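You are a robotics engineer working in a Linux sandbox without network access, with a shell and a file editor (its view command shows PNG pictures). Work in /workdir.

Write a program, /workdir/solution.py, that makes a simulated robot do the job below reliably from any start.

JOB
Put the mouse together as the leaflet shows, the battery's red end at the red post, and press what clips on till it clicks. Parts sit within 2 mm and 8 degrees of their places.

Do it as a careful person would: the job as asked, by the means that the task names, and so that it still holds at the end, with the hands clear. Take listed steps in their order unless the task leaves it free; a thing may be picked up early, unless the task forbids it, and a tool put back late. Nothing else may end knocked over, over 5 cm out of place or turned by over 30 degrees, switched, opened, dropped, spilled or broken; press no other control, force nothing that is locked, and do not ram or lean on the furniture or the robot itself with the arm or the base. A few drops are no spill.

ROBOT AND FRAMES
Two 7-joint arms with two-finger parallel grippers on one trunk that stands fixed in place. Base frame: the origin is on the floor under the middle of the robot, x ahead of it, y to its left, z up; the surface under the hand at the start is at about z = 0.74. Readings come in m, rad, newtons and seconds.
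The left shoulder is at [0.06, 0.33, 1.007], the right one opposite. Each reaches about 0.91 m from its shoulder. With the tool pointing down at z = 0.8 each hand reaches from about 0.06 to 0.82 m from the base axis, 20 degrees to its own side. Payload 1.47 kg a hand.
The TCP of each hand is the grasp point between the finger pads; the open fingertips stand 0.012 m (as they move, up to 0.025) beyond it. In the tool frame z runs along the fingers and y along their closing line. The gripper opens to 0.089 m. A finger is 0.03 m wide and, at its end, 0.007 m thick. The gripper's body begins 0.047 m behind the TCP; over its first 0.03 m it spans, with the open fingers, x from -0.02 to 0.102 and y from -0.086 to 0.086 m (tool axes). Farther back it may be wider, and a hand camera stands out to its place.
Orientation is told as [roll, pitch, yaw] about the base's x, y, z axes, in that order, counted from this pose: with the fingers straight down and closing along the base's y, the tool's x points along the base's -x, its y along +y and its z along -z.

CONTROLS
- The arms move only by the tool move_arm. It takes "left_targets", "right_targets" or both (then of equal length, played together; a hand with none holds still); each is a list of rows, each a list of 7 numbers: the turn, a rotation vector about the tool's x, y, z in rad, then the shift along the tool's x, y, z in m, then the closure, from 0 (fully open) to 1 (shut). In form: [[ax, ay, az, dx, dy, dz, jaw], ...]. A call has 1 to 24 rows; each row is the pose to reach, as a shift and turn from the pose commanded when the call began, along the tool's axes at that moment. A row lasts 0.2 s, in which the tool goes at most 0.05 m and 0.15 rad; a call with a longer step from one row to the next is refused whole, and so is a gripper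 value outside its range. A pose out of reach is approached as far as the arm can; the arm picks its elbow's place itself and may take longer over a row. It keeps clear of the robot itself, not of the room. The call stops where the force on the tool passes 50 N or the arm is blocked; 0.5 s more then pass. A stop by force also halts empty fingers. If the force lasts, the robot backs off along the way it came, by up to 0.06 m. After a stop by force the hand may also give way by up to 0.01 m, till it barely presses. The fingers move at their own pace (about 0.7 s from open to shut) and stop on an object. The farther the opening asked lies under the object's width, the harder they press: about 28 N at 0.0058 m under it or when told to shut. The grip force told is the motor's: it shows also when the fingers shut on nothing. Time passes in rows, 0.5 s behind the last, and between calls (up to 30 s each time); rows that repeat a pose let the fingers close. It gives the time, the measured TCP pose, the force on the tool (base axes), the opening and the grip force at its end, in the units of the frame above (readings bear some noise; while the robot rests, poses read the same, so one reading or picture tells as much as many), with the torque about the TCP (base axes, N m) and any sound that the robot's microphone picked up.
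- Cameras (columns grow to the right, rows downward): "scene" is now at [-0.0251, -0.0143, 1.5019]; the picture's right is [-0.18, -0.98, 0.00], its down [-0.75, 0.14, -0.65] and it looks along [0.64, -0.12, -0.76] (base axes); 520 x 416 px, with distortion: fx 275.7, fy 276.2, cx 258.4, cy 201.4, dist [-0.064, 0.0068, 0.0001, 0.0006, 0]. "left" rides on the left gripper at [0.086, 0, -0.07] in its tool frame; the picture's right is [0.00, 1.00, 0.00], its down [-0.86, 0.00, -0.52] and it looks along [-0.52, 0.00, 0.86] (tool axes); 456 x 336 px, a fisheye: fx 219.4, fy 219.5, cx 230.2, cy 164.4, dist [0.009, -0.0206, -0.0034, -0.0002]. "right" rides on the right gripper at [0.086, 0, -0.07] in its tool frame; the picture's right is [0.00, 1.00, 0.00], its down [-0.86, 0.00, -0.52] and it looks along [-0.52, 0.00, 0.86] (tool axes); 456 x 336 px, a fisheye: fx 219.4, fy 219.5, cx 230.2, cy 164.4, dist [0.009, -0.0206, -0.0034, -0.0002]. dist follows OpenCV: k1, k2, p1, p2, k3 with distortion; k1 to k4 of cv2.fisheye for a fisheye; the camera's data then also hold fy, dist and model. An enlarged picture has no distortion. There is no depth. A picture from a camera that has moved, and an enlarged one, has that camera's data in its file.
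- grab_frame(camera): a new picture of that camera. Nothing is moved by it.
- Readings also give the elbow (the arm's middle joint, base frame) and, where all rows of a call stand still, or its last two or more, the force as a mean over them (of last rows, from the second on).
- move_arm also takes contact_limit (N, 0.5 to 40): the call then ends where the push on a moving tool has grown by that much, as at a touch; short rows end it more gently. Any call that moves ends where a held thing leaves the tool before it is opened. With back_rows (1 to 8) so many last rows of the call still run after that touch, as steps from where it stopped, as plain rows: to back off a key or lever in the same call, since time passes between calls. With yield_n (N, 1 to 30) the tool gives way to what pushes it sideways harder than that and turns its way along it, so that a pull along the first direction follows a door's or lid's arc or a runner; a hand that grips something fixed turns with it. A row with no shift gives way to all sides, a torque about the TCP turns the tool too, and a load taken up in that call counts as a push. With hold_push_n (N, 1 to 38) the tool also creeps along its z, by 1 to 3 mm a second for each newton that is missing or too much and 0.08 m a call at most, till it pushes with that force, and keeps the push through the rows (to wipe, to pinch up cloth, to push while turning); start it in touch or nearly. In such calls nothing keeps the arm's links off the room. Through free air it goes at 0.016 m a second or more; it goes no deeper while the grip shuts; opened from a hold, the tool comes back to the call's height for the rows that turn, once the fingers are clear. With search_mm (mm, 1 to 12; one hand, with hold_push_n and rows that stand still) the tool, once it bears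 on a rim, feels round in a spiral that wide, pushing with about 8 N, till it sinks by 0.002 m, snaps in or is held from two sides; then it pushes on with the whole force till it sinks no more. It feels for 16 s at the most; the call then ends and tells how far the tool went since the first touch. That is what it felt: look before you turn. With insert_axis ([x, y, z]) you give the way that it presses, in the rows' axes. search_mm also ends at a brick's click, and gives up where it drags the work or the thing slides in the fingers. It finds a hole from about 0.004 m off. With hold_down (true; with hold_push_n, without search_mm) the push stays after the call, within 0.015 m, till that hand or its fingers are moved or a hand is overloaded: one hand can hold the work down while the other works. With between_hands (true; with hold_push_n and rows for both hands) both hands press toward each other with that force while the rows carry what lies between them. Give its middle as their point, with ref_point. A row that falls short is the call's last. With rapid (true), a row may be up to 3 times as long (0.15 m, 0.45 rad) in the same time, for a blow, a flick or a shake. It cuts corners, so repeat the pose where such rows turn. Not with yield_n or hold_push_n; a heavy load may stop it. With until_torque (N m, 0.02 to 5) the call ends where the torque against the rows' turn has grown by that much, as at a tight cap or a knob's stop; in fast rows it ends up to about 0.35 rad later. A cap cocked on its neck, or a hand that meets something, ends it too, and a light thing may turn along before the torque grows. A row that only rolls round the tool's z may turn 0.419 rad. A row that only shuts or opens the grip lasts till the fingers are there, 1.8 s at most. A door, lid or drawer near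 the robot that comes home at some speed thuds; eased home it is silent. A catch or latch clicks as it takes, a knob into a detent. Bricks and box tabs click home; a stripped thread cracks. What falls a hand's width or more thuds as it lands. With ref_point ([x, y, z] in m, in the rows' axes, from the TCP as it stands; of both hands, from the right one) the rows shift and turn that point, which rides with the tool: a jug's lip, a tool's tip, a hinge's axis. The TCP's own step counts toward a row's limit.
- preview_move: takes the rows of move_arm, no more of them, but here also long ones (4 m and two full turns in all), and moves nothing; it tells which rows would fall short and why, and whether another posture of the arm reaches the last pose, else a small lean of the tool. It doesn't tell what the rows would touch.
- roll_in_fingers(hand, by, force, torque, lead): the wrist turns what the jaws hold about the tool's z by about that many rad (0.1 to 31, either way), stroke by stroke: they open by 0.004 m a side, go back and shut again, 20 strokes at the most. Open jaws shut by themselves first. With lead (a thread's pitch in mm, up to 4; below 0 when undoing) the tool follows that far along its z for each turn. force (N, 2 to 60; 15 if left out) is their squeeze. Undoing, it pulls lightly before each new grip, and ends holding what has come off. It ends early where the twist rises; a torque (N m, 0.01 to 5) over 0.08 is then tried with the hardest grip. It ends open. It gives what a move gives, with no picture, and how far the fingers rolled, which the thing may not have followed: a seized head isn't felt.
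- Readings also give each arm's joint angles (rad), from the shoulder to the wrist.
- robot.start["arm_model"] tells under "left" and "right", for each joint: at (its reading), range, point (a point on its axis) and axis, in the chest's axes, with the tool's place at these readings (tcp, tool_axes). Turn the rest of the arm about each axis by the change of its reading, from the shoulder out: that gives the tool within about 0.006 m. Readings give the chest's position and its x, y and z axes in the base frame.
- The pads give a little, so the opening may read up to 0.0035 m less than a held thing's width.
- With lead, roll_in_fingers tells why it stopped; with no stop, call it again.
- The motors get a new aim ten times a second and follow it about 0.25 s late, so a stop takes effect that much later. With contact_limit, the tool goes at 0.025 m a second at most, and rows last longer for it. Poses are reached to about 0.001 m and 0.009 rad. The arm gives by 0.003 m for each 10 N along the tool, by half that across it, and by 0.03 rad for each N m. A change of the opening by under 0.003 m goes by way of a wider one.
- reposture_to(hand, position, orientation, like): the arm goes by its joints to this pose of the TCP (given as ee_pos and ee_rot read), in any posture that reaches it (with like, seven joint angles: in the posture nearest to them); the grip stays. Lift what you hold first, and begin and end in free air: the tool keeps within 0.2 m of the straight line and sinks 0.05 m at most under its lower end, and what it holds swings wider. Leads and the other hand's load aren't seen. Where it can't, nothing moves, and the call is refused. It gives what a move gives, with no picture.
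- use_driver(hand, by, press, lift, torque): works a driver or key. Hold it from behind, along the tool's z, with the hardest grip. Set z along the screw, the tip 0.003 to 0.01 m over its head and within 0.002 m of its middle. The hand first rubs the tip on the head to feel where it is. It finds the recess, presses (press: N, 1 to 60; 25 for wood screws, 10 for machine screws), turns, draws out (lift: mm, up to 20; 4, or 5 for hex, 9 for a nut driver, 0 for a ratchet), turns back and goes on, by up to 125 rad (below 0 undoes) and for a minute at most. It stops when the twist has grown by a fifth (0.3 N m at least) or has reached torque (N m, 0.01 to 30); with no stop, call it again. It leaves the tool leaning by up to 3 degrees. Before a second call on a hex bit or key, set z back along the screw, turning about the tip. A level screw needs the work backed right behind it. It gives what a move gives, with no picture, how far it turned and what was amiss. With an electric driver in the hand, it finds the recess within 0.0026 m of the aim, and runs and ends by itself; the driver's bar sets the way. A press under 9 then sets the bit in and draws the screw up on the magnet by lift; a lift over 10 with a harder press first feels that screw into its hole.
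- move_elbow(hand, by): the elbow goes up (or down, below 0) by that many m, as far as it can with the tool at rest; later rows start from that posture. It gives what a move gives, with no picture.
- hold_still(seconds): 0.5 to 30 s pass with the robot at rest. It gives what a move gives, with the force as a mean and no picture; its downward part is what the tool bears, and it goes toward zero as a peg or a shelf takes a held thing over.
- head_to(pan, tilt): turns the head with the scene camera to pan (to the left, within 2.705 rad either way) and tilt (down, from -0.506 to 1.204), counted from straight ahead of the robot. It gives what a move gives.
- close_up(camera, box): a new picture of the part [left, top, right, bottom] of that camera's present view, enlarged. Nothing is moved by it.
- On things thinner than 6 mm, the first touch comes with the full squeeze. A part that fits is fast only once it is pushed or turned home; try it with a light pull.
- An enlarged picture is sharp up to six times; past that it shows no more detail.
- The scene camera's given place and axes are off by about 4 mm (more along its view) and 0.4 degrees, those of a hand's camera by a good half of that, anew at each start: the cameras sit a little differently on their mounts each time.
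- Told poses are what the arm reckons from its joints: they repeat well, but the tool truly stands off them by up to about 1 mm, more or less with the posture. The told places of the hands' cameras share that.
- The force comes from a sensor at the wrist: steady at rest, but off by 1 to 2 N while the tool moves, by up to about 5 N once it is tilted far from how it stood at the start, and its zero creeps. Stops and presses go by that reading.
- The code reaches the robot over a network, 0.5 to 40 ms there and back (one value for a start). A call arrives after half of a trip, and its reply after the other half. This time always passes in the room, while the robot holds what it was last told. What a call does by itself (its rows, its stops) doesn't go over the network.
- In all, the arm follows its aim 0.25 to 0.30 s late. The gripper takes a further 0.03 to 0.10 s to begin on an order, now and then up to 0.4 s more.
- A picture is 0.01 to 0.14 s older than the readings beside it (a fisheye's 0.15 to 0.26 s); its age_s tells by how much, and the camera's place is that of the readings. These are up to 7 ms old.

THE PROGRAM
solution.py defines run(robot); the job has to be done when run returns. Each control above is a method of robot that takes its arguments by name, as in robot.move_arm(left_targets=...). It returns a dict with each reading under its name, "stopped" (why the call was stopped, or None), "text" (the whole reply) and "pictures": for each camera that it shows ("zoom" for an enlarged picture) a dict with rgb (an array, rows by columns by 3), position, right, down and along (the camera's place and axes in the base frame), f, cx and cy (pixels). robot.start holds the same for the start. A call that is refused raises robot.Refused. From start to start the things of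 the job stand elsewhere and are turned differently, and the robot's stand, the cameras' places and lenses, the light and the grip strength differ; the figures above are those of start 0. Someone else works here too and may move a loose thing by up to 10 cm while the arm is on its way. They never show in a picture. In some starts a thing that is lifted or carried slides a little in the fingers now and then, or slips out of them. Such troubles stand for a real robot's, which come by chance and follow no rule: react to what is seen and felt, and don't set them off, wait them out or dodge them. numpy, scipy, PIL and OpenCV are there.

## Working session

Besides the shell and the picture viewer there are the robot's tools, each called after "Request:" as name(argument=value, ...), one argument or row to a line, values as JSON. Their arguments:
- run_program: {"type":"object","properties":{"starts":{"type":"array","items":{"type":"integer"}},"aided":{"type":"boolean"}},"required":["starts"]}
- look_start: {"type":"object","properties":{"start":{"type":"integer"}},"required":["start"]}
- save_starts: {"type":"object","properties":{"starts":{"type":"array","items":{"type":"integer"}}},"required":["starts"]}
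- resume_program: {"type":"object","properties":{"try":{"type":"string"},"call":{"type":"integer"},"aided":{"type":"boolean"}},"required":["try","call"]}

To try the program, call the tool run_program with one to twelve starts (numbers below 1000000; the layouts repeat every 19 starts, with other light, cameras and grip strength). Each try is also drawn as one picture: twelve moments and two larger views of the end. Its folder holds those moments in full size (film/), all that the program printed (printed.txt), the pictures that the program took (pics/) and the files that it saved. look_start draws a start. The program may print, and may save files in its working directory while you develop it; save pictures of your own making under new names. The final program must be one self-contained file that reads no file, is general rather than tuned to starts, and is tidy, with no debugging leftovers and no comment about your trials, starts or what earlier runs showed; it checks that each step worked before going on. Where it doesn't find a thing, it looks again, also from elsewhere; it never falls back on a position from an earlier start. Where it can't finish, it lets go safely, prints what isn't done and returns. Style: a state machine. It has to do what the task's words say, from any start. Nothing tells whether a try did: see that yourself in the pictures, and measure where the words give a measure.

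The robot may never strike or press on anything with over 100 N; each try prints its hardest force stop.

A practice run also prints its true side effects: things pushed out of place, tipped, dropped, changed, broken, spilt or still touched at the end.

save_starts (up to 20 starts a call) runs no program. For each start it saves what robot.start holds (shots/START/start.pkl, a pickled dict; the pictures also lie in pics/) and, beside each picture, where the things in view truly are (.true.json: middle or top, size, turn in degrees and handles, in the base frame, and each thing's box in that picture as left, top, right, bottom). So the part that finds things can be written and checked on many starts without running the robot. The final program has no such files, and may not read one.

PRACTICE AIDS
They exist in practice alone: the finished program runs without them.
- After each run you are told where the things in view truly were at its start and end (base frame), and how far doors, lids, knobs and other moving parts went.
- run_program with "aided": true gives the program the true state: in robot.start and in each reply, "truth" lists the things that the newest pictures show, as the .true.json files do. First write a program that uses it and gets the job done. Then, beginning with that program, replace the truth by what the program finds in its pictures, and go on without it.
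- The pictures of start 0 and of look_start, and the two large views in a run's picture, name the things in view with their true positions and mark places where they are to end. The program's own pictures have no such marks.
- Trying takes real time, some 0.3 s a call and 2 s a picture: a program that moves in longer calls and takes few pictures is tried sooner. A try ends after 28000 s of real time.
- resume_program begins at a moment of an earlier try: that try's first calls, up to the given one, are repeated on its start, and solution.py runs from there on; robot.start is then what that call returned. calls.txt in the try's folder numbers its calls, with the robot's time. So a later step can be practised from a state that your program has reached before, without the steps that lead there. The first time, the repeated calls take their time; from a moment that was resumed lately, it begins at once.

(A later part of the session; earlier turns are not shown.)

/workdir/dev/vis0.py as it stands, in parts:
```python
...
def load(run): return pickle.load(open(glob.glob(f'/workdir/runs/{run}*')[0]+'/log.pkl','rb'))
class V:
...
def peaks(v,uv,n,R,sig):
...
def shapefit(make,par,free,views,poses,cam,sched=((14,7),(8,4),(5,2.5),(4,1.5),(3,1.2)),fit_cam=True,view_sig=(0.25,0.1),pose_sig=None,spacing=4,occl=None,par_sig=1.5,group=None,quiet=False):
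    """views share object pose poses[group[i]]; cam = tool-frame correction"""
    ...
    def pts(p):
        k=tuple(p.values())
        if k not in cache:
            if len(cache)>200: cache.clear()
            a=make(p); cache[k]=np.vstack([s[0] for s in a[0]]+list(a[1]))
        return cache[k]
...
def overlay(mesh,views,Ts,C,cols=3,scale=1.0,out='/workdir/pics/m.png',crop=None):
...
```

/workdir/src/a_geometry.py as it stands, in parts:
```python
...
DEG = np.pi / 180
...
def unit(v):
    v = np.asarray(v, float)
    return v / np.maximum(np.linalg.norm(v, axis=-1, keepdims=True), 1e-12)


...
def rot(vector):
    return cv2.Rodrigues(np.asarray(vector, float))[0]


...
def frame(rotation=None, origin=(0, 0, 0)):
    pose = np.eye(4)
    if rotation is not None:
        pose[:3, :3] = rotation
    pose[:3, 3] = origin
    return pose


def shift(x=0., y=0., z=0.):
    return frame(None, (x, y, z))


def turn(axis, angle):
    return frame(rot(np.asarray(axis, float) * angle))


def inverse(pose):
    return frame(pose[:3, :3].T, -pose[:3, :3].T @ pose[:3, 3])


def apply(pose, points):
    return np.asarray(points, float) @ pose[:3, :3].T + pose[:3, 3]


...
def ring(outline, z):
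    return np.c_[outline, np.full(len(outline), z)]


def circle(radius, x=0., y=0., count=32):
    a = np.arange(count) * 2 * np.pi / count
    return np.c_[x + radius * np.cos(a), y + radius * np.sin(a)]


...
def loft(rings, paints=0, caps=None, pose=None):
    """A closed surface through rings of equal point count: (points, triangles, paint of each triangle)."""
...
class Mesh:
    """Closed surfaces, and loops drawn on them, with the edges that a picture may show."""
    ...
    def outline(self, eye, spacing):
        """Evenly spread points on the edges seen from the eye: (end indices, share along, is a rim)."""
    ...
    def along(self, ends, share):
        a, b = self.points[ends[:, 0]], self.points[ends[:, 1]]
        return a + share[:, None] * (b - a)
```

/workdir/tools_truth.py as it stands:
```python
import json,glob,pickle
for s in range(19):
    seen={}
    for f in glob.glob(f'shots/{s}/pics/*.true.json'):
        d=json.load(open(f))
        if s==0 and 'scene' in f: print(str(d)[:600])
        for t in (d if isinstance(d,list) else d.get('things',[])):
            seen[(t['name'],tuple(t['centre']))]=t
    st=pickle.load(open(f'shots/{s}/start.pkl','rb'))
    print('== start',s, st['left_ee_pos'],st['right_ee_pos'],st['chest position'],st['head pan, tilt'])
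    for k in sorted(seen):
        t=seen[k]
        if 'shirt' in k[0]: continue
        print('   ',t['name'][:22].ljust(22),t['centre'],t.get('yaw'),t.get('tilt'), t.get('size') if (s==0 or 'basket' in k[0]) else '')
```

```bash
cd /workdir && cat dev/vis0.py && cat dev/fit_base.py && cat dev/fit_parts.py && cat dev/lm.py
```

```text
# dev-time multi view shape fitting
import sys,pickle,glob
exec(open('/workdir/src/a_geometry.py').read())
from scipy.optimize import least_squares
np.set_printoptions(suppress=True,linewidth=200,precision=2)
MOUNT=frame(Rotation.from_matrix(np.array([[0,1,0],[-0.8559,0,-0.5172],[-0.5172,0,0.8559]]).T).as_matrix(),(85.67,0,-70.29))
def load(run): return pickle.load(open(glob.glob(f'/workdir/runs/{run}*')[0]+'/log.pkl','rb'))
class V:
    def __init__(s,pic):
        s.rgb=pic['rgb']; s.f=pic['f']; s.c=np.array([pic['cx'],pic['cy']])
        s.told=frame(Rotation.from_matrix(np.array([pic['right'],pic['down'],pic['along']]).T).as_matrix(),np.array(pic['position'])*1000)
        s.im=cv2.GaussianBlur(s.rgb.astype('f4'),(0,0),0.8)
    def px(s,P): return s.c+s.f*P[:,:2]/P[:,2:]
def peaks(v,uv,n,R,sig):
    t=np.c_[-n[:,1],n[:,0]]; k=np.arange(-R-2,R+3); prof=0
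    for o in (-2,-1,0,1,2):
        g=(uv+o*t)[:,None]+k[None,:,None]*n[:,None]
        prof=prof+cv2.remap(v.im,g[...,0].astype('f4'),g[...,1].astype('f4'),cv2.INTER_LINEAR,borderMode=cv2.BORDER_REPLICATE)/5
    g=np.linalg.norm(prof[:,2:]-prof[:,:-2],axis=2)/2
    m=g[:,1:-1]; pk=(m>=g[:,:-2])&(m>g[:,2:]); d=k[2:-2]
    sub=0.5*(g[:,:-2]-g[:,2:])/np.minimum(g[:,:-2]-2*m+g[:,2:],-1e-6)
    st=np.maximum(m-1.5,0); st=st/(st+6)
    sc=pk*st*np.exp(-0.5*((d+sub*pk)/sig)**2)
    j=sc.argmax(1); i=np.arange(len(j))
    return d[j]+sub[i,j]*pk[i,j], st[i,j]*(sc[i,j]>0)
def response(v):
    if not hasattr(v,'resp'):
        gx=cv2.Sobel(v.im,cv2.CV_32F,1,0)/8; gy=cv2.Sobel(v.im,cv2.CV_32F,0,1)/8
        a=(gx*gx-gy*gy).sum(2); b=2*(gx*gy).sum(2); out=[]
        for k in range(8):
            m=np.maximum(np.sqrt(np.maximum(a*np.cos(k*np.pi/4)+b*np.sin(k*np.pi/4),0))-1.5,0); out.append(np.pad(cv2.GaussianBlur((m/(m+6)).astype('f4'),(0,0),1.2),64))
        v.resp=np.array(out)
    return v.resp
def bestshift(v,uv,n,R):
    r=response(v); b=np.round(np.arctan2(n[:,1],n[:,0])/(np.pi/8)).astype(int)%8; u=uv.round().astype(int)+64; acc=0
    for k,(x,y) in zip(b,u): acc=acc+r[k,y-R:y+R+1,x-R:x+R+1]
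    y,x=np.unravel_index(acc.argmax(),acc.shape); return np.array([x-R,y-R])
def tw(x): return frame(rot(x[3:]/100),x[:3])
def shapefit(make,par,free,views,poses,cam,sched=((14,7),(8,4),(5,2.5),(4,1.5),(3,1.2)),fit_cam=True,view_sig=(0.25,0.1),pose_sig=None,spacing=4,occl=None,par_sig=1.5,group=None,quiet=False):
    """views share object pose poses[group[i]]; cam = tool-frame correction"""
    par=dict(par); nv=len(views); group=group or [0]*nv; no=len(poses)
    x=np.r_[[par[k] for k in free],np.zeros(6*no),cam,np.zeros(6*nv)]; nf=len(free); x0=x.copy()
    pose_sig=np.array(pose_sig if pose_sig is not None else [50,50,50,50,50,50.])
    def unpack(x):
        p=dict(par); p.update(zip(free,x[:nf]))
        T=[poses[k]@tw(x[nf+6*k:nf+6*k+6]) for k in range(no)]; c=x[nf+6*no:nf+6*no+6]
        C=[v.told@tw(c)@tw(x[nf+6*no+6+6*i:][:6]) for i,v in enumerate(views)]
        return p,T,C
    cache={}
    def pts(p):
        k=tuple(p.values())
        if k not in cache:
            if len(cache)>200: cache.clear()
            a=make(p); cache[k]=np.vstack([s[0] for s in a[0]]+list(a[1]))
        return cache[k]
    for R,sig in sched:
        p,T,C=unpack(x); mesh=Mesh(*make(p)); obs=[]
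        for i,v in enumerate(views):
            A=inverse(C[i])@T[group[i]]; e,sh,rim=mesh.outline(inverse(A)[:3,3],spacing/v.f)
            P=mesh.along(e,sh); uv=v.px(apply(A,P)); t=unit(v.px(apply(A,P+1e-3*unit(mesh.points[e[:,1]]-mesh.points[e[:,0]])))-uv); n=np.c_[-t[:,1],t[:,0]]
            ok=(uv>3).all(1)&(uv<np.array(v.rgb.shape[1::-1])-4).all(1)
            if occl: ok&=~occl(i,apply(T[group[i]],P),C[i])
            e,sh,uv,n=e[ok],sh[ok],uv[ok],n[ok]
            R_=R
            if R>=20: uv=uv+bestshift(v,uv,n,R); R_=5
            d,w=peaks(v,uv,n,R_,min(sig,R_)); obs.append((e,sh,uv+d[:,None]*n,n,w))
        def raw(x):
            p,T,C=unpack(x); Q=pts(p); r=[]
            for i,v in enumerate(views):
                e,sh,m,n,w=obs[i]; P=Q[e[:,0]]+sh[:,None]*(Q[e[:,1]]-Q[e[:,0]])
                r.append(((v.px(apply(inverse(C[i])@T[group[i]],P))-m)*n).sum(1))
            return np.concatenate(r)
        W=np.concatenate([o[4] for o in obs])
        ps=np.r_[np.full(nf,par_sig),np.tile(pose_sig,no),([3,3,3,.4,.4,.4] if fit_cam else [1e-3]*6),np.tile([view_sig[0]]*3+[view_sig[1]]*3,nv)]
        r=raw(x); J=np.array([(raw(x+1e-3*e)-r)/1e-3 for e in np.eye(len(x))]).T; dx=np.zeros(len(x))
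        for it in range(12):
            rr=r+J@dx; w=W/(1+(rr/(0.6*sig*(1+3*0.6**it*(R>=20))))**2)**2/4
            dx=np.linalg.solve(J.T@(J*w[:,None])+np.diag(ps**-2.),-J.T@(w*r)-(x-x0)/ps**2)
        x=x+dx
    r=raw(x); p,T,C=unpack(x); good=(W>0.15)&(np.abs(r)<1.5)
    sd=np.sqrt(np.diag(np.linalg.inv(J.T@(J*w[:,None])+np.diag(ps**-2.))))
    if not quiet:
        print('inliers %.2f rms %.2f'%(good.mean(),np.sqrt(np.mean(r[good]**2))),'cam',x[nf+6*no:][:6],'view rms',x[nf+6*no+6:].reshape(-1,6).std(0))
        print(' '.join(f"{k}={p[k]:.2f}({s:.2f})" for k,s in zip(free,sd)))
        for t in T: print('pose',t[:3,3],Rotation.from_matrix(t[:3,:3]).as_euler('xyz',degrees=True))
    return p,T,x[nf+6*no:][:6],C
def overlay(mesh,views,Ts,C,cols=3,scale=1.0,out='/workdir/pics/m.png',crop=None):
    ims=[]
    for v,T,c in zip(views,Ts,C):
        A=inverse(c)@T; e,sh,rim=mesh.outline(inverse(A)[:3,3],5/v.f); uv=v.px(apply(A,mesh.along(e,sh)))
        im=cv2.resize(v.rgb,None,fx=scale,fy=scale,interpolation=cv2.INTER_CUBIC)
        for u in ((uv+.5)*scale-.5).round().astype(int):
            if 0<=u[0]<im.shape[1] and 0<=u[1]<im.shape[0]: im[u[1],u[0]]=(0,255,255)
        if crop: k=int(crop*im.shape[0]); im=im[k:-k,k:-k]
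        ims.append(im)
    while len(ims)%cols: ims.append(ims[0]*0)
    cv2.imwrite(out,np.vstack([np.hstack(ims[i:i+cols]) for i in range(0,len(ims),cols)])[...,::-1])
exec(open('/workdir/dev/vis0.py').read())
L=load('010'); views=[V(l['pic']) for l in L if l['tag']=='base']
def sup(a,b,n,cnt=64):
    t=np.arange(cnt)*2*np.pi/cnt; return np.c_[a*np.sign(np.cos(t))*np.abs(np.cos(t))**(2/n),b*np.sign(np.sin(t))*np.abs(np.sin(t))**(2/n)]
def pocket(shape,top,depth,ch):
    return loft([ring(shape(ch+.6),top-depth-.5),ring(shape(ch+.6),top),ring(shape(ch+.3),top),ring(shape(ch),top),ring(shape(0),top-ch),ring(shape(0),top-depth)],[9,9,0,0,0],caps=(9,0))
def make(p):
    g=type('o',(),p); t=g.top
    S=[block(g.r0,g.r1,-g.rw,g.rw,t,g.rz),block(g.b0,g.b1,-g.bw,g.bw,t,g.bz),loft([ring(oblong(2,g.nw,58),6),ring(oblong(.1,g.nw,g.n0),g.nz)],9)]
    for s in (1,-1):
        S+=[block(-g.sl,g.sl,s*g.s0,s*g.s1,0,g.sz),block(s*g.e0,s*g.e1,-g.ew,g.ew,0,g.sz)]
        S.append(loft([ring(circle(g.pr,g.px,s*g.py,16),t),ring(circle(g.pr,g.px,s*g.py,16),g.pz1),ring(circle(g.pr2,g.px,s*g.py,16),g.pz)]))
        S.append(pocket(lambda e:circle(g.wr+e,g.wx,s*g.wy),t,g.wd,g.ch))
    S+=[pocket(lambda e:oblong(g.bl+e,g.bh+e,g.bx),t,g.bd,g.bch),pocket(lambda e:oblong(g.ul+e,g.uh+e,g.ux,g.uy),t,g.ud,g.ch),pocket(lambda e:oblong(g.ll+e,g.lh+e,g.lx),t,g.ld,g.ch)]
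    S.append(prism(sup(59,28,g.tn),0.5,1.5,9))
    Lp=[ring(sup(g.ta,g.tb,g.tn),t)]
    return S,Lp,[9]
par=dict(top=9,ta=56.3,tb=25.4,tn=2.8,r0=4.0,r1=6.6,rw=4,rz=16.1,b0=-49.2,b1=-47.2,bw=4,bz=14.3,n0=51,nw=7.2,nz=19.3,sl=25,s0=29.6,s1=37.6,sz=3.6,e0=60.6,e1=68.6,ew=11,pr=2.2,pr2=1.2,px=14.5,py=15,pz1=18,pz=19.6,bl=25.4,bh=7.4,bx=-21.5,ul=6.3,uh=2.5,ux=-29,uy=14,ll=6.3,lh=8.3,lx=17,wr=6.3,wx=-5,wy=17,ch=.7,bch=.7,wd=5,bd=5,ud=5,ld=4)
T=frame(rot([0,0,-np.pi/2]),(666,-96.8,750.5))
if __name__=='__main__':
    p,Ts,cam,C=shapefit(make,par,[],views,[T],np.zeros(6),sched=((40,8),(30,4),(20,3),(4,2)),view_sig=(.3,.03),pose_sig=[10,10,10,1,1,1],spacing=6)
    p,Ts,cam,C=shapefit(make,par,[k for k in par if k not in ('sl','e0')],views,Ts,cam,sched=((6,3),(5,2.5),(4,1.5),(3,1.2),(3,1)),pose_sig=[10,10,10,1,1,1],view_sig=(.3,.03),spacing=6,par_sig=.5)
    pickle.dump((p,Ts,cam),open('/workdir/dev/base.pkl','wb'))
    for v,c in zip(views[::2],C[::2]): print((c@inverse(v.told@tw(cam))@np.r_[Ts[0][:3,3],1])[:3]-Ts[0][:3,3])
    k=[0,1,10,11,20,21,26,27,28]
    overlay(Mesh(*make(p)),[views[i] for i in k],Ts*9,[C[i] for i in k])
exec(open('/workdir/dev/vis0.py').read())
L=load('010'); cam=np.array([1.48,-.45,.39,-.56,-.4,-.06])
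def O(p): return type('o',(),p)
def P(x,y,z,yaw): return frame(rot([0,0,yaw*DEG]),(x-.75,y+.6,z+.45))
XZ=frame(np.array([[1,0,0],[0,0,-1],[0,1,0.]]))
def fork(g,y):
    S=[block(g.fx-g.fl,g.fx+g.fl,y-g.fw,y+g.fw,g.t,g.fz)]
    for s in (1,-1):
        o=np.array([[g.fl,g.fz],[g.fl,g.ft],[g.f2,g.ft],[g.f1,g.fm],[g.f1,g.fz]])*[s,1]+[g.fx,0]
        S.append(prism(o,-y-g.fw,-y+g.fw,0,XZ))
    return S
def pcb(p):
    g=O(p); out=np.array([[-g.l,-g.w],[g.cx,-g.w],[g.l,-g.cy],[g.l,g.cy],[g.cx,g.w],[-g.l,g.w]])
    S=[prism(out,0,g.t)]; Lp=[ring(oblong(g.wl,g.ww,g.wx),g.t)]
    for s in (1,-1):
        sh=lambda e:oblong(g.sl+e,g.sw+e,g.sx,s*g.sy)
        S.append(loft([ring(sh(g.so),g.t),ring(sh(g.so),g.sz),ring(sh(g.sc),g.sz),ring(sh(0),g.sz-g.sc),ring(sh(0),g.t+.01)]))
        S+=fork(g,s*g.fy); Lp.append(ring(circle(g.hr,g.hx,s*g.hy,24),g.t))
    return S,Lp
def wheel(p):
    g=O(p); S=[loft([ring(circle(r,count=40),z) for r,z in ((g.r-g.c,-g.w),(g.r,g.c-g.w),(g.r,g.w-g.c),(g.r-g.c,g.w))],pose=shift(0,0,g.z)@XZ),prism(circle(g.ar,count=12),-g.al,g.al,0,shift(0,0,g.z)@XZ)]
    return S+fork(g,g.fy)+fork(g,-g.fy),[]
def btn(p):
    g=O(p); s=lambda e:oblong(g.a+e,g.b+e,corner=g.k+e*.5)
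    return [loft([ring(s(0),0),ring(s(0),g.g0),ring(s(-g.gd),g.g0+g.gd),ring(s(0),g.g1),ring(s(0),g.h-g.c),ring(s(-g.c),g.h)])],[]
def lens(p):
    g=O(p); return [block(-g.a,g.a,-g.b,g.b,0,g.t),block(-g.c,g.c,-g.d,g.d,g.t,g.h)],[]
def sw(p):
    g=O(p); return [block(-g.a,g.a,-g.b,g.b,0,g.h),block(-g.c,g.c,-g.d,g.d,g.h,g.t)],[]
def pins(p):
    g=O(p); return [loft([ring(circle(r,x,y,20),z) for r,z in ((g.R,0),(g.R,g.h),(g.r,g.h),(g.r,g.h2),(g.r2,g.h3))]) for x,y in ((g.x1,g.y1),(g.x2,g.y2))],[]
M={'pcb':(pcb,dict(l=21,w=21,cx=7.2,cy=14.2,t=1.6,wl=4.2,ww=5.7,wx=-12.15,sl=6.7,sw=3.2,sx=4,sy=13.3,so=1.6,sz=4.1,sc=.8,fx=10.3,fl=5,fw=1.5,fy=5.4,fz=11.5,ft=16,f1=1.8,f2=3.3,fm=14,hr=2.7,hx=-14.7,hy=15),P(572,32,759,-90)),
 'wheel':(wheel,dict(r=10,c=.5,w=3.3,z=13,ar=1.5,al=7,t=0,fx=0,fl=5,fw=1.5,fy=5.4,fz=11.5,ft=16,f1=1.8,f2=3.3,fm=14),P(732,-223,751,-90)),
 'btn':(btn,dict(a=6.5,b=7,k=1.5,g0=7,gd=.5,g1=8,h=24,c=.9),P(677,-262,751,165)),
 'lens':(lens,dict(a=6,b=8,t=4,c=3.3,d=4.8,h=14),P(464,-149,740,-3)),
 'sw':(sw,dict(a=6.4,b=2.9,h=8.3,c=1.3,d=.7,t=8.8),P(683,60,751,-160))}
if __name__=='__main__':
    for name in sys.argv[1:]:
        make,par,T=M[name]; views=[V(l['pic']) for l in L if l['tag']==name]
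        p,Ts,_,C=shapefit(make,par,[],views,[T],cam,fit_cam=True,sched=((40,8),(20,3),(6,3)),view_sig=(.2,.01),pose_sig=[2,2,.5,.2,.2,2],quiet=True) if 0 else shapefit(make,par,[],views,[T],cam,fit_cam=False,sched=((40,8),(20,3),(6,3)),view_sig=(.2,.01),pose_sig=[2,2,.3,.2,.2,2],quiet=True)
        p,Ts,_,C=shapefit(make,par,list(par),views,Ts,cam,fit_cam=False,sched=((10,5),(7,3.5),(5,2.5),(4,1.5),(3,1.2)),view_sig=(.15,.01),pose_sig=[1,1,.3,.2,.2,2],par_sig=.7)
        n=len(views); overlay(Mesh(*make(p)),views[:8],Ts*8,C,cols=4,scale=.85,out=f'/workdir/pics/f_{name}.png')
import sys,pickle
from PIL import Image,ImageDraw
run,cols,scale=sys.argv[1],int(sys.argv[2]),float(sys.argv[3]); sel=sys.argv[4:]
import glob
run=glob.glob(f'/workdir/runs/{run}*')[0]
L=pickle.load(open(run+'/log.pkl','rb'))
items=[(i,l) for i,l in enumerate(L) if not sel or str(l['tag']) in sel or str(i) in sel]
w=int(456*scale)
W=Image.new('RGB',(cols*w,((len(items)+cols-1)//cols)*w))
for k,(i,l) in enumerate(items):
    im=Image.fromarray(l['pic']['rgb']); im=im.resize((w,int(w*im.size[1]/im.size[0])),Image.LANCZOS)
    ImageDraw.Draw(im).text((2,2),f"{i} {l['tag']}",fill=(255,255,0))
    W.paste(im,((k%cols)*w,(k//cols)*w))
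W.save('/workdir/pics/m.png'); print(len(items))
```

View /workdir/start0/pics/000_scene.png

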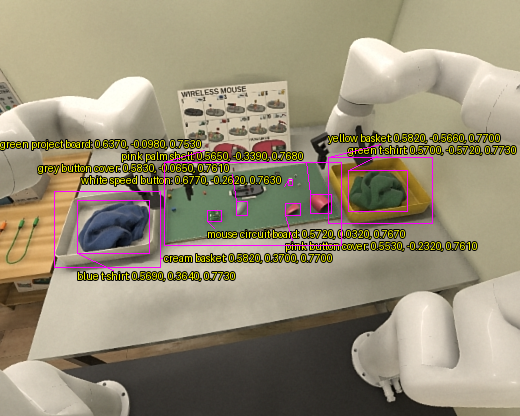

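```bash
cd /workdir && python3 dev/lm.py 010 4 0.8 pink && python3 tools_truth.py | head -60; cat shots/0/pics/*scene.true.json | head -80
```

```text
9
{'time_s': 0.0, 'things': [{'name': 'blue receiver', 'centre': [0.618, 0.169, 0.759], 'size': [0.014, 0.006, 0.017], 'yaw': -79.0, 'tilt': 0, 'foot_top_z': [0.751, 0.768]}, {'name': 'brass weight', 'centre': [0.776, 0.12, 0.759], 'size': [0.012, 0.012, 0.017], 'yaw': 107.0, 'tilt': 0, 'foot_top_z': [0.751, 0.768]}, {'name': 'brass weight', 'centre': [0.683, 0.186, 0.759], 'size': [0.012, 0.012, 0.017], 'yaw': 17.0, 'tilt': 0, 'foot_top_z': [0.751, 0.768]}, {'name': 'yellow lens', 'centre': [0.464, -0.149, 0.747], 'size': [0.012, 0.016, 0.014], 'yaw': -3.0, 'tilt': 0, 'foot_top_z': [0.74, 0.754
== start 0 [0.4468, 0.1196, 1.0105] [0.4661, -0.3143, 1.0403] [-0.0001, -0.0001, 1.0069] [-0.183, 0.864]
    blue receiver          [0.618, 0.169, 0.759] -79.0 0 [0.014, 0.006, 0.017]
    brass weight           [0.683, 0.186, 0.759] 17.0 0 [0.012, 0.012, 0.017]
    brass weight           [0.776, 0.12, 0.759] 107.0 0 [0.012, 0.012, 0.017]
    cream basket           [0.582, 0.37, 0.77] -90.0 0 [0.295, 0.24, 0.06]
    green project board    [0.637, -0.098, 0.753] -90.0 0 [0.6, 0.29, 0.027]
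    grey button cover      [0.583, -0.065, 0.761] 161.0 81 [0.049, 0.021, 0.031]
    grey scroll wheel      [0.732, -0.223, 0.764] -90.0 18 [0.02, 0.014, 0.02]
    mouse battery          [0.735, 0.197, 0.758] -128.0 0 [0.05, 0.014, 0.014]
    mouse circuit board    [0.572, 0.032, 0.767] -90.0 0 [0.042, 0.042, 0.016]
    pink button cover      [0.553, -0.232, 0.761] 109.0 81 [0.049, 0.021, 0.031]
    pink palm shell        [0.565, -0.339, 0.768] -156.0 0 [0.068, 0.058, 0.034]
    white speed button     [0.677, -0.262, 0.763] 165.0 0 [0.013, 0.014, 0.024]
    yellow basket          [0.582, -0.566, 0.77] -90.0 0 [0.295, 0.24, 0.06]
    yellow lens            [0.464, -0.149, 0.747] -3.0 0 [0.012, 0.016, 0.014]
== start 1 [0.3912, 0.0255, 1.0964] [0.3967, -0.3423, 1.0433] [0.0001, 0.0002, 1.0069] [0.117, 0.787]
    green project board    [0.637, -0.098, 0.753] -90.0 0 
    grey button cover      [0.481, -0.088, 0.753] 86.0 79 
    mouse battery          [0.703, 0.048, 0.758] 94.0 0 
    mouse circuit board    [0.572, 0.032, 0.767] -90.0 0 
    pink button cover      [0.546, -0.143, 0.761] -23.0 81 
    pink palm shell        [0.564, -0.214, 0.768] 113.0 0 
    red microswitch        [0.503, 0.029, 0.756] -70.0 0 
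    white speed button     [0.772, -0.176, 0.763] 142.0 0 
    yellow basket          [0.582, -0.566, 0.77] -90.0 0 [0.295, 0.24, 0.06]
    yellow lens            [0.464, -0.215, 0.747] 52.0 0 
== start 2 [0.4301, 0.1707, 1.0276] [0.3602, -0.1538, 1.0859] [0.0002, -0.0001, 1.0071] [-0.065, 0.871]
    blue receiver          [0.635, -0.209, 0.759] 41.0 0 
    brass weight           [0.48, -0.034, 0.746] -89.0 90 
    brass weight           [0.515, 0.014, 0.759] 176.0 0 
    cream basket           [0.582, 0.37, 0.77] -90.0 0 [0.295, 0.24, 0.06]
    green project board    [0.637, -0.098, 0.753] -90.0 0 
    grey button cover      [0.622, -0.254, 0.761] 16.0 81 
    grey scroll wheel      [0.732, -0.223, 0.764] -90.0 18 
    mouse battery          [0.775, 0.189, 0.758] 35.0 0 
    mouse circuit board    [0.572, 0.032, 0.767] -90.0 0 
    pink button cover      [0.756, -0.13, 0.761] 127.0 81 
    pink palm shell        [0.745, -0.323, 0.768] -132.0 0 
    white speed button     [0.718, 0.054, 0.763] 156.0 0 
== start 3 [0.4301, 0.1711, 1.0057] [0.2787, -0.5263, 1.0873] [0.0, -0.0, 1.0069] [-0.068, 0.876]
    black mouse base       [0.667, 0.002, 0.761] -90.0 0 
    brass weight           [0.562, 0.175, 0.759] -164.0 0 
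    cream basket           [0.582, 0.47, 0.77] -90.0 0 [0.295, 0.24, 0.06]
    green project board    [0.637, 0.002, 0.753] -90.0 0 
    grey button cover      [0.773, 0.078, 0.76] -37.0 81 
    mouse battery          [0.664, 0.104, 0.758] 147.0 0 
    mouse circuit board    [0.572, 0.132, 0.767] -90.0 0 
    pink button cover      [0.553, -0.078, 0.761] 43.0 81 
    pink palm shell        [0.76, -0.249, 0.768] -8.0 0 
    white speed button     [0.471, 0.133, 0.747] -91.0 90 
== start 4 [0.4889, 0.3895, 1.068] [0.3904, -0.0326, 1.0864] [0.0001, 0.0001, 1.0069] [0.141, 0.939]
    blue receiver          [0.53, 0.078, 0.748] -168.0 0 
    brass weight           [0.651, 0.103, 0.759] -30.0 0 
    cream basket           [0.632, 0.52, 0.77] -90.0 0 [0.295, 0.24, 0.06]
    grey button cover      [0.722, -0.036, 0.761] 54.0 81 
    mouse battery          [0.74, 0.327, 0.758] -9.0 0 
    mouse circuit board    [0.622, 0.182, 0.767] -90.0 0 
    pink button cover      [0.666, -0.211, 0.761] 57.0 81 
    pink palm shell        [0.518, 0.188, 0.764] 133.0 9 
{"time_s": 0.0, "things": [{"name": "blue receiver", "centre": [0.618, 0.169, 0.759], "size": [0.014, 0.006, 0.017], "yaw": -79.0, "tilt": 0, "foot_top_z": [0.751, 0.768]}, {"name": "brass weight", "centre": [0.776, 0.12, 0.759], "size": [0.012, 0.012, 0.017], "yaw": 107.0, "tilt": 0, "foot_top_z": [0.751, 0.768]}, {"name": "brass weight", "centre": [0.683, 0.186, 0.759], "size": [0.012, 0.012, 0.017], "yaw": 17.0, "tilt": 0, "foot_top_z": [0.751, 0.768]}, {"name": "yellow lens", "centre": [0.464, -0.149, 0.747], "size": [0.012, 0.016, 0.014], "yaw": -3.0, "tilt": 0, "foot_top_z": [0.74, 0.754]}, {"name": "mouse circuit board", "centre": [0.572, 0.032, 0.767], "size": [0.042, 0.042, 0.016], "yaw": -90.0, "tilt": 0, "foot_top_z":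 [0.759, 0.775], "box": [207, 210, 221, 221]}, {"name": "grey scroll wheel", "centre": [0.732, -0.223, 0.764], "size": [0.02, 0.014, 0.02], "yaw": -90.0, "tilt": 18, "foot_top_z": [0.751, 0.776]}, {"name": "mouse battery", "centre": [0.735, 0.197, 0.758], "size": [0.05, 0.014, 0.014], "yaw": -128.0, "tilt": 0, "foot_top_z": [0.751, 0.765]}, {"name": "white speed button", "centre": [0.677, -0.262, 0.763], "size": [0.013, 0.014, 0.024], "yaw": 165.0, "tilt": 0, "foot_top_z": [0.751, 0.775], "box": [288, 179, 292, 185]}, {"name": "pink button cover", "centre": [0.553, -0.232, 0.761], "size": [0.049, 0.021, 0.031], "yaw": 109.0, "tilt": 81, "foot_top_z": [0.746, 0.775], "box": [285, 203, 300, 215]}, {"name": "grey button cover", "centre": [0.583, -0.065, 0.761], "size": [0.049, 0.021, 0.031], "yaw": 161.0, "tilt": 81, "foot_top_z": [0.746, 0.775], "box": [236, 201, 247, 215]}, {"name": "pink palm shell", "centre": [0.565, -0.339, 0.768], "size": [0.068, 0.058, 0.034], "yaw": -156.0, "tilt": 0, "foot_top_z": [0.751, 0.785], "box": [310, 194, 331, 213]}, {"name": "blue t-shirt", "centre": [0.569, 0.364, 0.773], "corners": [[0.47, 0.373, 0.781], [0.606, 0.258, 0.751], [0.691, 0.322, 0.754], [0.564, 0.482, 0.759]], "top_z": 0.829, "own_corners": [[0.689, 0.327, 0.746], [0.576, 0.426, 0.746], [0.557, 0.4, 0.745], [0.613, 0.289, 0.745]], "lies_open": 0.2, "neck": [0.505, 0.388, 0.749], "box": [77, 200, 149, 253]}, {"name": "green t-shirt", "centre": [0.57, -0.572, 0.773], "corners": [[0.47, -0.563, 0.781], [0.606, -0.678, 0.751], [0.691, -0.614, 0.754], [0.565, -0.454, 0.759]], "top_z": 0.829, "own_corners": [[0.689, -0.609, 0.746], [0.577, -0.51, 0.746], [0.557, -0.536, 0.745], [0.613, -0.647, 0.745]], "lies_open": 0.2, "neck": [0.505, -0.548, 0.749], "box": [348, 170, 407, 211]},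 {"name": "cream basket", "centre": [0.582, 0.37, 0.77], "size": [0.295, 0.24, 0.06], "yaw": -90.0, "tilt": 0, "foot_top_z": [0.74, 0.8], "box": [54, 191, 160, 267]}, {"name": "green project board", "centre": [0.637, -0.098, 0.753], "size": [0.6, 0.29, 0.027], "yaw": -90.0, "tilt": 0, "foot_top_z": [0.74, 0.767], "box": [164, 162, 341, 245]}, {"name": "yellow basket", "centre": [0.582, -0.566, 0.77], "size": [0.295, 0.24, 0.06], "yaw": -90.0, "tilt": 0, "foot_top_z": [0.74, 0.8], "box": [328, 157, 432, 223]}]}Traceback (most recent call last):
  File "/workdir/tools_truth.py", line 14, in <module>
    print('   ',t['name'][:22].ljust(22),t['centre'],t.get('yaw'),t.get('tilt'), t.get('size') if (s==0 or 'basket' in k[0]) else '')
    ~~~~~^^^^^^^^^^^^^^^^^^^^^^^^^^^^^^^^^^^^^^^^^^^^^^^^^^^^^^^^^^^^^^^^^^^^^^^^^^^^^^^^^^^^^^^^^^^^^^^^^^^^^^^^^^^^^^^^^^^^^^^^^^^^
BrokenPipeError: [Errno 32] Broken pipe
```

View /workdir/pics/m.png

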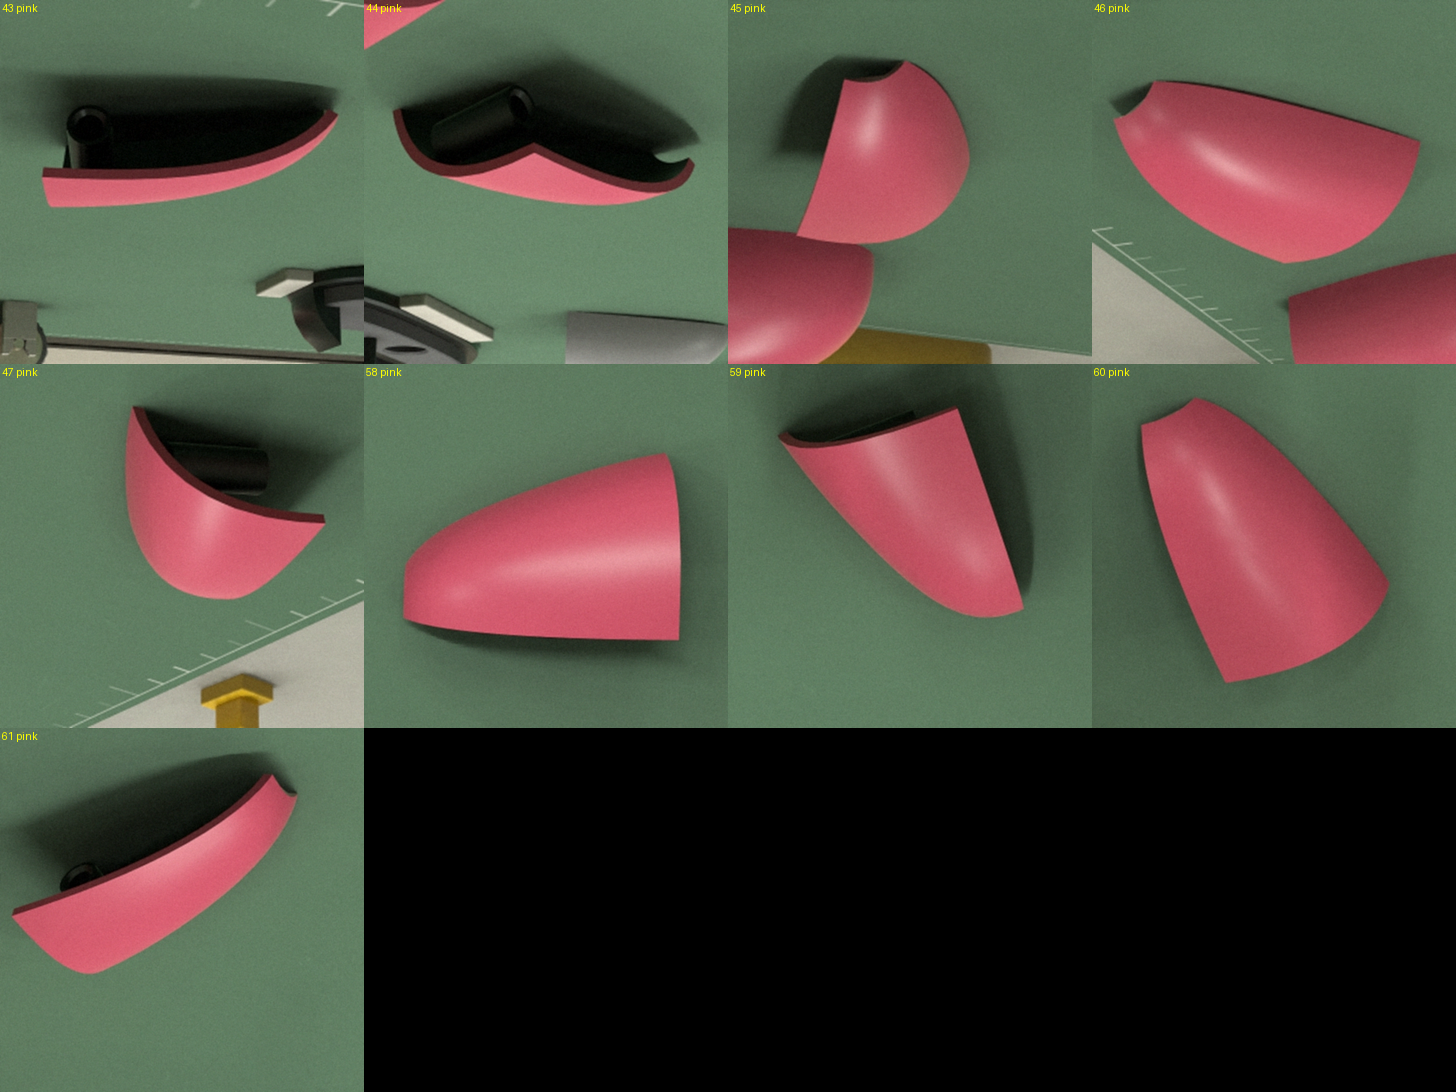

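```bash
cd /workdir && python3 dev/lm.py 010 5 0.65 palm pins grey
```

```text
18
```

View /workdir/pics/m.png

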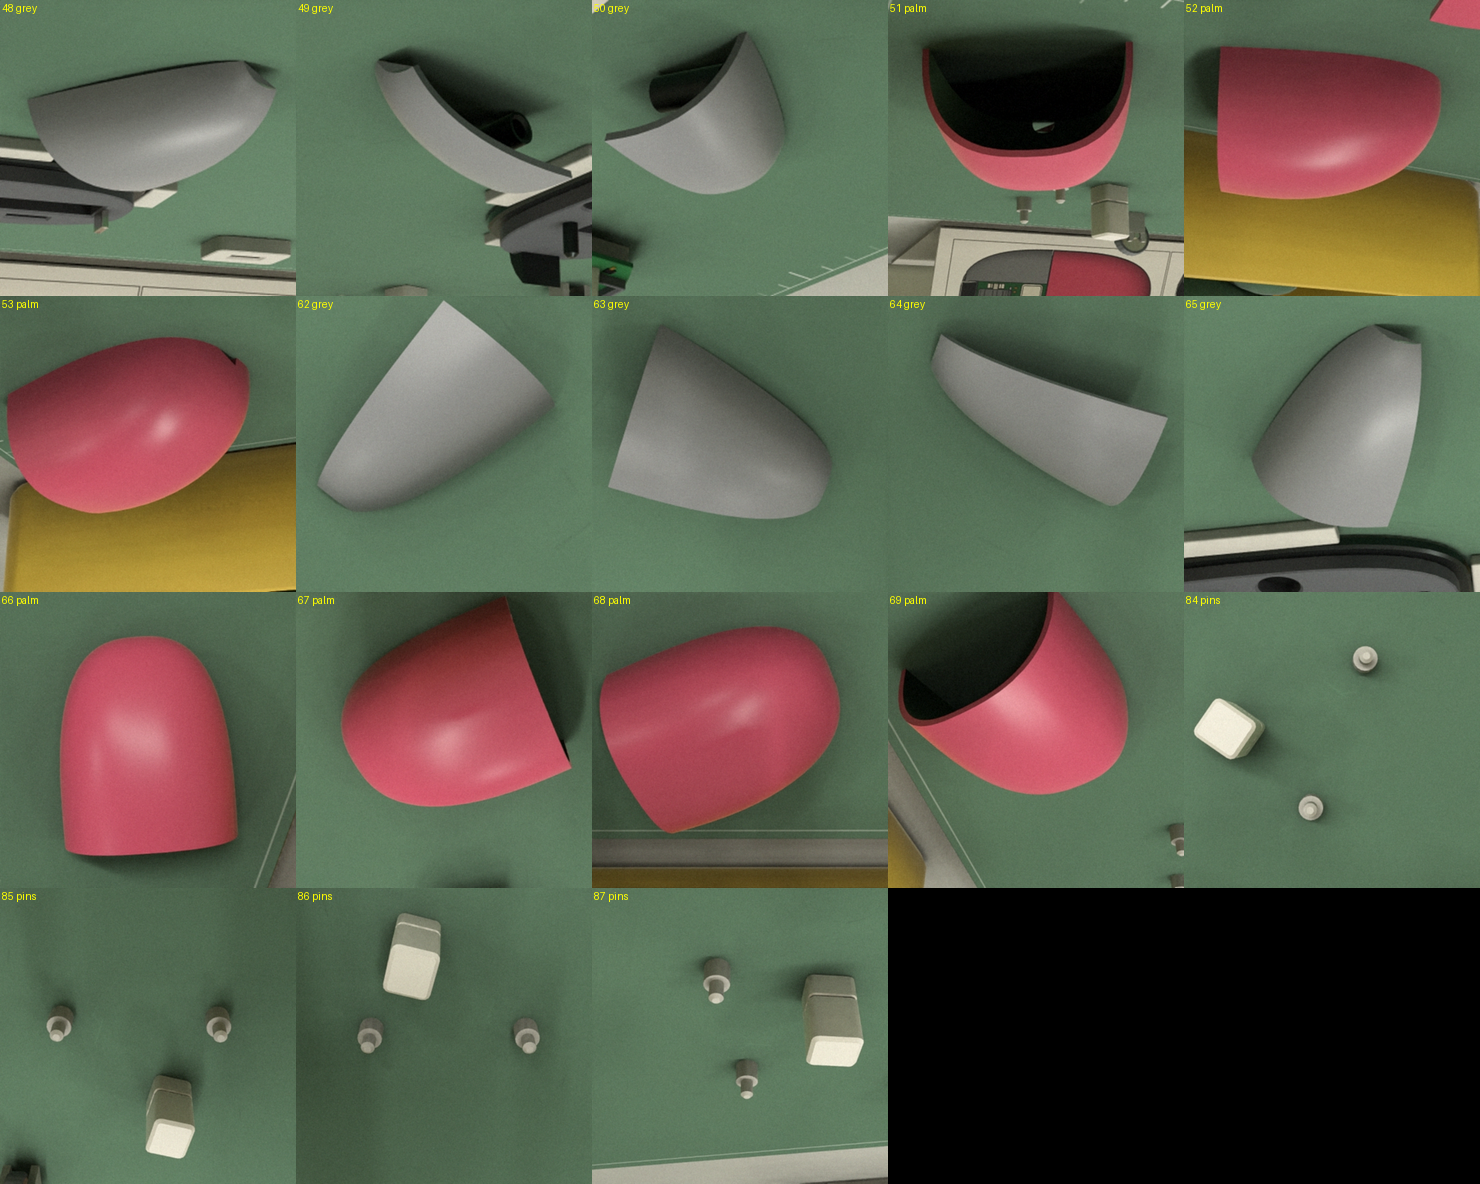

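```bash
cd /workdir && cat > dev/fit_shell.py <<'EOF'
exec(open('/workdir/dev/vis0.py').read())
from scipy.interpolate import CubicSpline
L=load('010'); cam=np.array([1.48,-.45,.39,-.56,-.4,-.06])
def O(p): return type('o',(),p)
def P(x,y,z,yaw): return frame(rot([0,0,yaw*DEG]),(x-.75,y+.6,z+.45))
def prof(g,x):
    u=np.abs(x)/g.L
    a=g.A*(1-u**g.n)**(1/g.n)*(1+g.a1*x/600)
    b=(g.H+g.h1*x/60+g.h2*(x/60)**2)*(1-u**g.k)**(1/g.k)
    return a,b
def section(a,b,m,t0,t1,cnt):
    t=np.linspace(t0,t1,cnt); c,s=np.cos(t),np.sin(t)
    r=(np.abs(c)**m+np.abs(s)**m)**(-1/m)
    return np.c_[a*r*c,b*r*s]
def palm(p):
    g=O(p); xs=g.x1+(g.x0-g.x1)*np.sin(np.linspace(0,1,14)*np.pi/2); R=[]
    for x in xs:
        a,b=prof(g,x); o=section(a,b,g.m,0,np.pi,25); i=section(max(a-g.t,1),max(b-g.t,.5),g.m,0,np.pi,25)
        R.append(np.c_[np.full(50,x),np.vstack([o,i[::-1]])])
    return [loft(R)],[]
def cover(p,side=1):
    g=O(p); xs=g.x0+(g.x1-g.x0)*np.sin(np.linspace(0,1,12)*np.pi/2); R=[]
    for x in xs:
        a,b=prof(g,x); pts=[]
        for aa,bb in ((a,b),(a-g.t,b-g.t)):
            y0=min(g.y0,aa-.2); z=bb*(1-(y0/aa)**g.m)**(1/g.m); pts.append(section(aa,bb,g.m,0,np.arctan2(z/bb,y0/aa),12))
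        R.append(np.c_[np.full(24,x),np.vstack([pts[0],pts[1][::-1]])]*[1,side,1])
    tube=loft([ring(circle(r,g.tx,side*g.ty,20),z) for r,z in ((g.ri,g.tz+5),(g.ri,g.tz+g.tc),(g.ri+g.tc,g.tz),(g.tr,g.tz),(g.tr,23))],1)
    return [loft(R),tube],[]
if __name__=='__main__':
  if sys.argv[1]=='palm':
    par=dict(L=60,A=29,n=2.8,a1=0,H=33,h1=-6,h2=0,k=2.8,m=2.5,t=2,x0=-59,x1=9.5)
    views=[V(l['pic']) for l in L if l['tag']=='palm']
    T=P(565,-339,751,-156)@shift(25,0,0)
    p,Ts,_,C=shapefit(palm,par,[],views,[T],cam,fit_cam=False,sched=((40,8),(20,3),(16,8)),view_sig=(.2,.01),pose_sig=[2,2,.3,.2,.2,2],quiet=True)
    free=[k for k in par if k not in('L',)]
    p,Ts,_,C=shapefit(palm,par,free,views,Ts,cam,fit_cam=False,sched=((19,12),(19,10),(15,7),(10,5),(7,3.5),(5,2.5),(4,1.5),(3,1.2)),view_sig=(.15,.01),pose_sig=[1,1,.2,.2,.2,2],par_sig=1.5)
    overlay(Mesh(*palm(p)),views[:8],Ts*8,C,cols=4,scale=.85)
    pickle.dump((p,Ts),open('/workdir/dev/palm.pkl','wb'))
EOF
time python3 dev/fit_shell.py palm
```

```text
inliers 0.90 rms 0.43 cam [ 1.48 -0.45  0.39 -0.56 -0.4  -0.06] view rms [0.08 0.14 0.04 0.   0.   0.  ]
A=29.08(0.04) n=2.71(0.03) a1=-0.11(0.05) H=32.86(0.09) h1=-6.31(0.28) h2=-0.57(1.40) k=2.16(0.09) m=2.62(0.02) t=1.91(0.04) x0=-59.86(0.03) x1=8.40(0.12)
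pose [ 540.99 -349.35  751.29] [  -0.14   -0.23 -155.76]
real	0m1.957s
user	0m2.620s
sys	0m0.317s
```

View /workdir/pics/m.png

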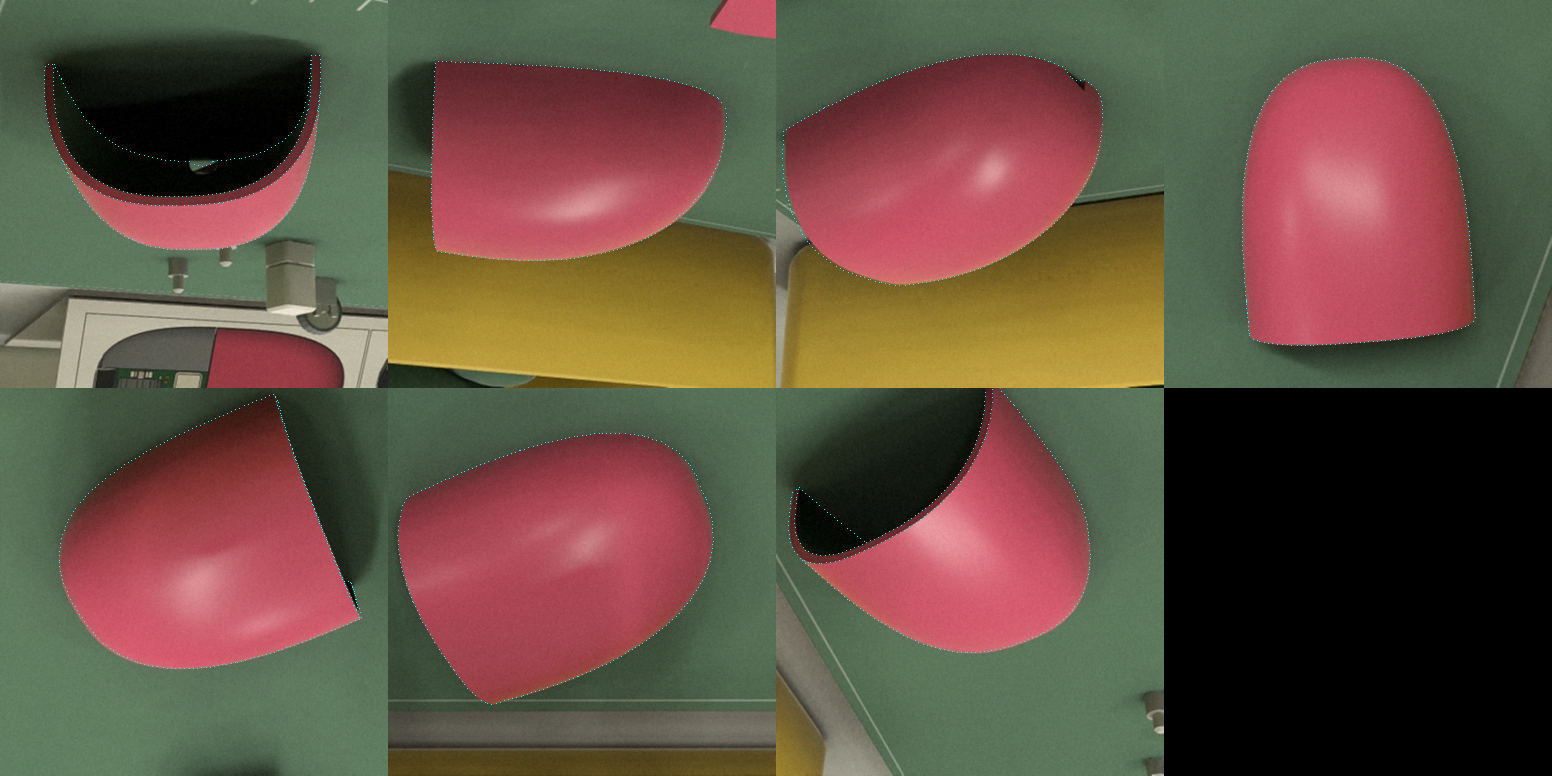

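```bash
cd /workdir && cat >> dev/fit_shell.py <<'EOF'
  if sys.argv[1]=='cover':
    par=dict(L=60,A=29.05,n=2.7,a1=0,H=32.86,h1=-6.3,h2=-.5,k=2.2,m=2.62,t=1.95,x0=9.5,x1=58,y0=7.5,tx=14.5,ty=15,tr=4.2,ri=2.4,tc=.6,tz=7)
    for name,side,c,yaw in (('pink',1,(553,-232,761),109),('grey',-1,(583,-65,761),161)):
        views=[V(l['pic']) for l in L if l['tag']==name]; mk=lambda p:cover(p,side); best=None
        for pit in (-10,0,10):
          for dy in (-10,0,10):
            T=P(*c,yaw+dy)@turn(EY,pit*DEG)@turn(EX,side*81*DEG)@shift(-34,-18*side,-15.5)
            p,Ts,_,C=shapefit(mk,par,[],views,[T],cam,fit_cam=False,sched=((40,8),(19,12),(19,10),(19,8),(12,6),(8,4)),view_sig=(.1,.01),pose_sig=[5,5,5,20,20,20],quiet=True,spacing=8)
            m=Mesh(*mk(p)); sc=0
            for v,cc in zip(views,C):
                A=inverse(cc)@Ts[0]; e,sh,rim=m.outline(inverse(A)[:3,3],8/v.f); Q=m.along(e,sh); uv=v.px(apply(A,Q)); t=unit(v.px(apply(A,Q+1e-3*unit(m.points[e[:,1]]-m.points[e[:,0]])))-uv)
                d,w=peaks(v,uv,np.c_[-t[:,1],t[:,0]],5,3); sc+=w.mean()
            if best is None or sc>best[0]: best=(sc,Ts)
        Ts=best[1]; print(best[0])
        free=[k for k in par if k not in('L','a1','A')]
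        p,Ts,_,C=shapefit(mk,par,free,views,Ts,cam,fit_cam=False,sched=((19,12),(19,10),(15,7),(10,5),(7,3.5),(5,2.5),(4,1.5),(3,1.2)),view_sig=(.15,.01),pose_sig=[3,3,3,5,5,5],par_sig=1.)
        overlay(Mesh(*mk(p)),views[:8],Ts*8,C,cols=4,scale=.85,out=f'/workdir/pics/f_{name}.png')
        print('lowest',apply(Ts[0],Mesh(*mk(p)).points)[:,2].min())
        pickle.dump((p,Ts),open(f'/workdir/dev/{name}.pkl','wb'))
EOF
time python3 dev/fit_shell.py cover
```

```text
6.144975
inliers 0.60 rms 0.55 cam [ 1.48 -0.45  0.39 -0.56 -0.4  -0.06] view rms [0.07 0.13 0.01 0.   0.   0.  ]
n=2.94(0.04) H=32.84(0.16) h1=-7.48(0.74) h2=-0.53(0.97) k=2.12(0.15) m=2.63(0.02) t=1.88(0.03) x0=8.35(0.17) x1=57.27(0.13) y0=7.61(0.15) tx=15.18(0.19) ty=14.79(0.11) tr=3.52(0.07) ri=3.26(0.09) tc=0.34(0.10) tz=6.56(0.12)
pose [ 550.49 -265.55  738.62] [ 80.94  -3.82 109.35]
lowest 750.8279643266195
4.2450676
inliers 0.60 rms 0.51 cam [ 1.48 -0.45  0.39 -0.56 -0.4  -0.06] view rms [0.15 0.11 0.01 0.   0.   0.  ]
n=2.91(0.06) H=32.91(0.22) h1=-6.32(0.91) h2=-0.52(0.98) k=1.80(0.07) m=2.75(0.04) t=1.84(0.07) x0=8.99(0.24) x1=57.68(0.21) y0=6.00(0.19) tx=14.65(0.26) ty=15.40(0.13) tr=3.95(0.08) ri=2.93(0.20) tc=1.10(0.15) tz=6.63(0.18)
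pose [616.34 -62.34 738.58] [-81.72  -3.62 161.46]
lowest 748.7025631910452
real	0m9.756s
user	0m16.813s
sys	0m0.241s
```

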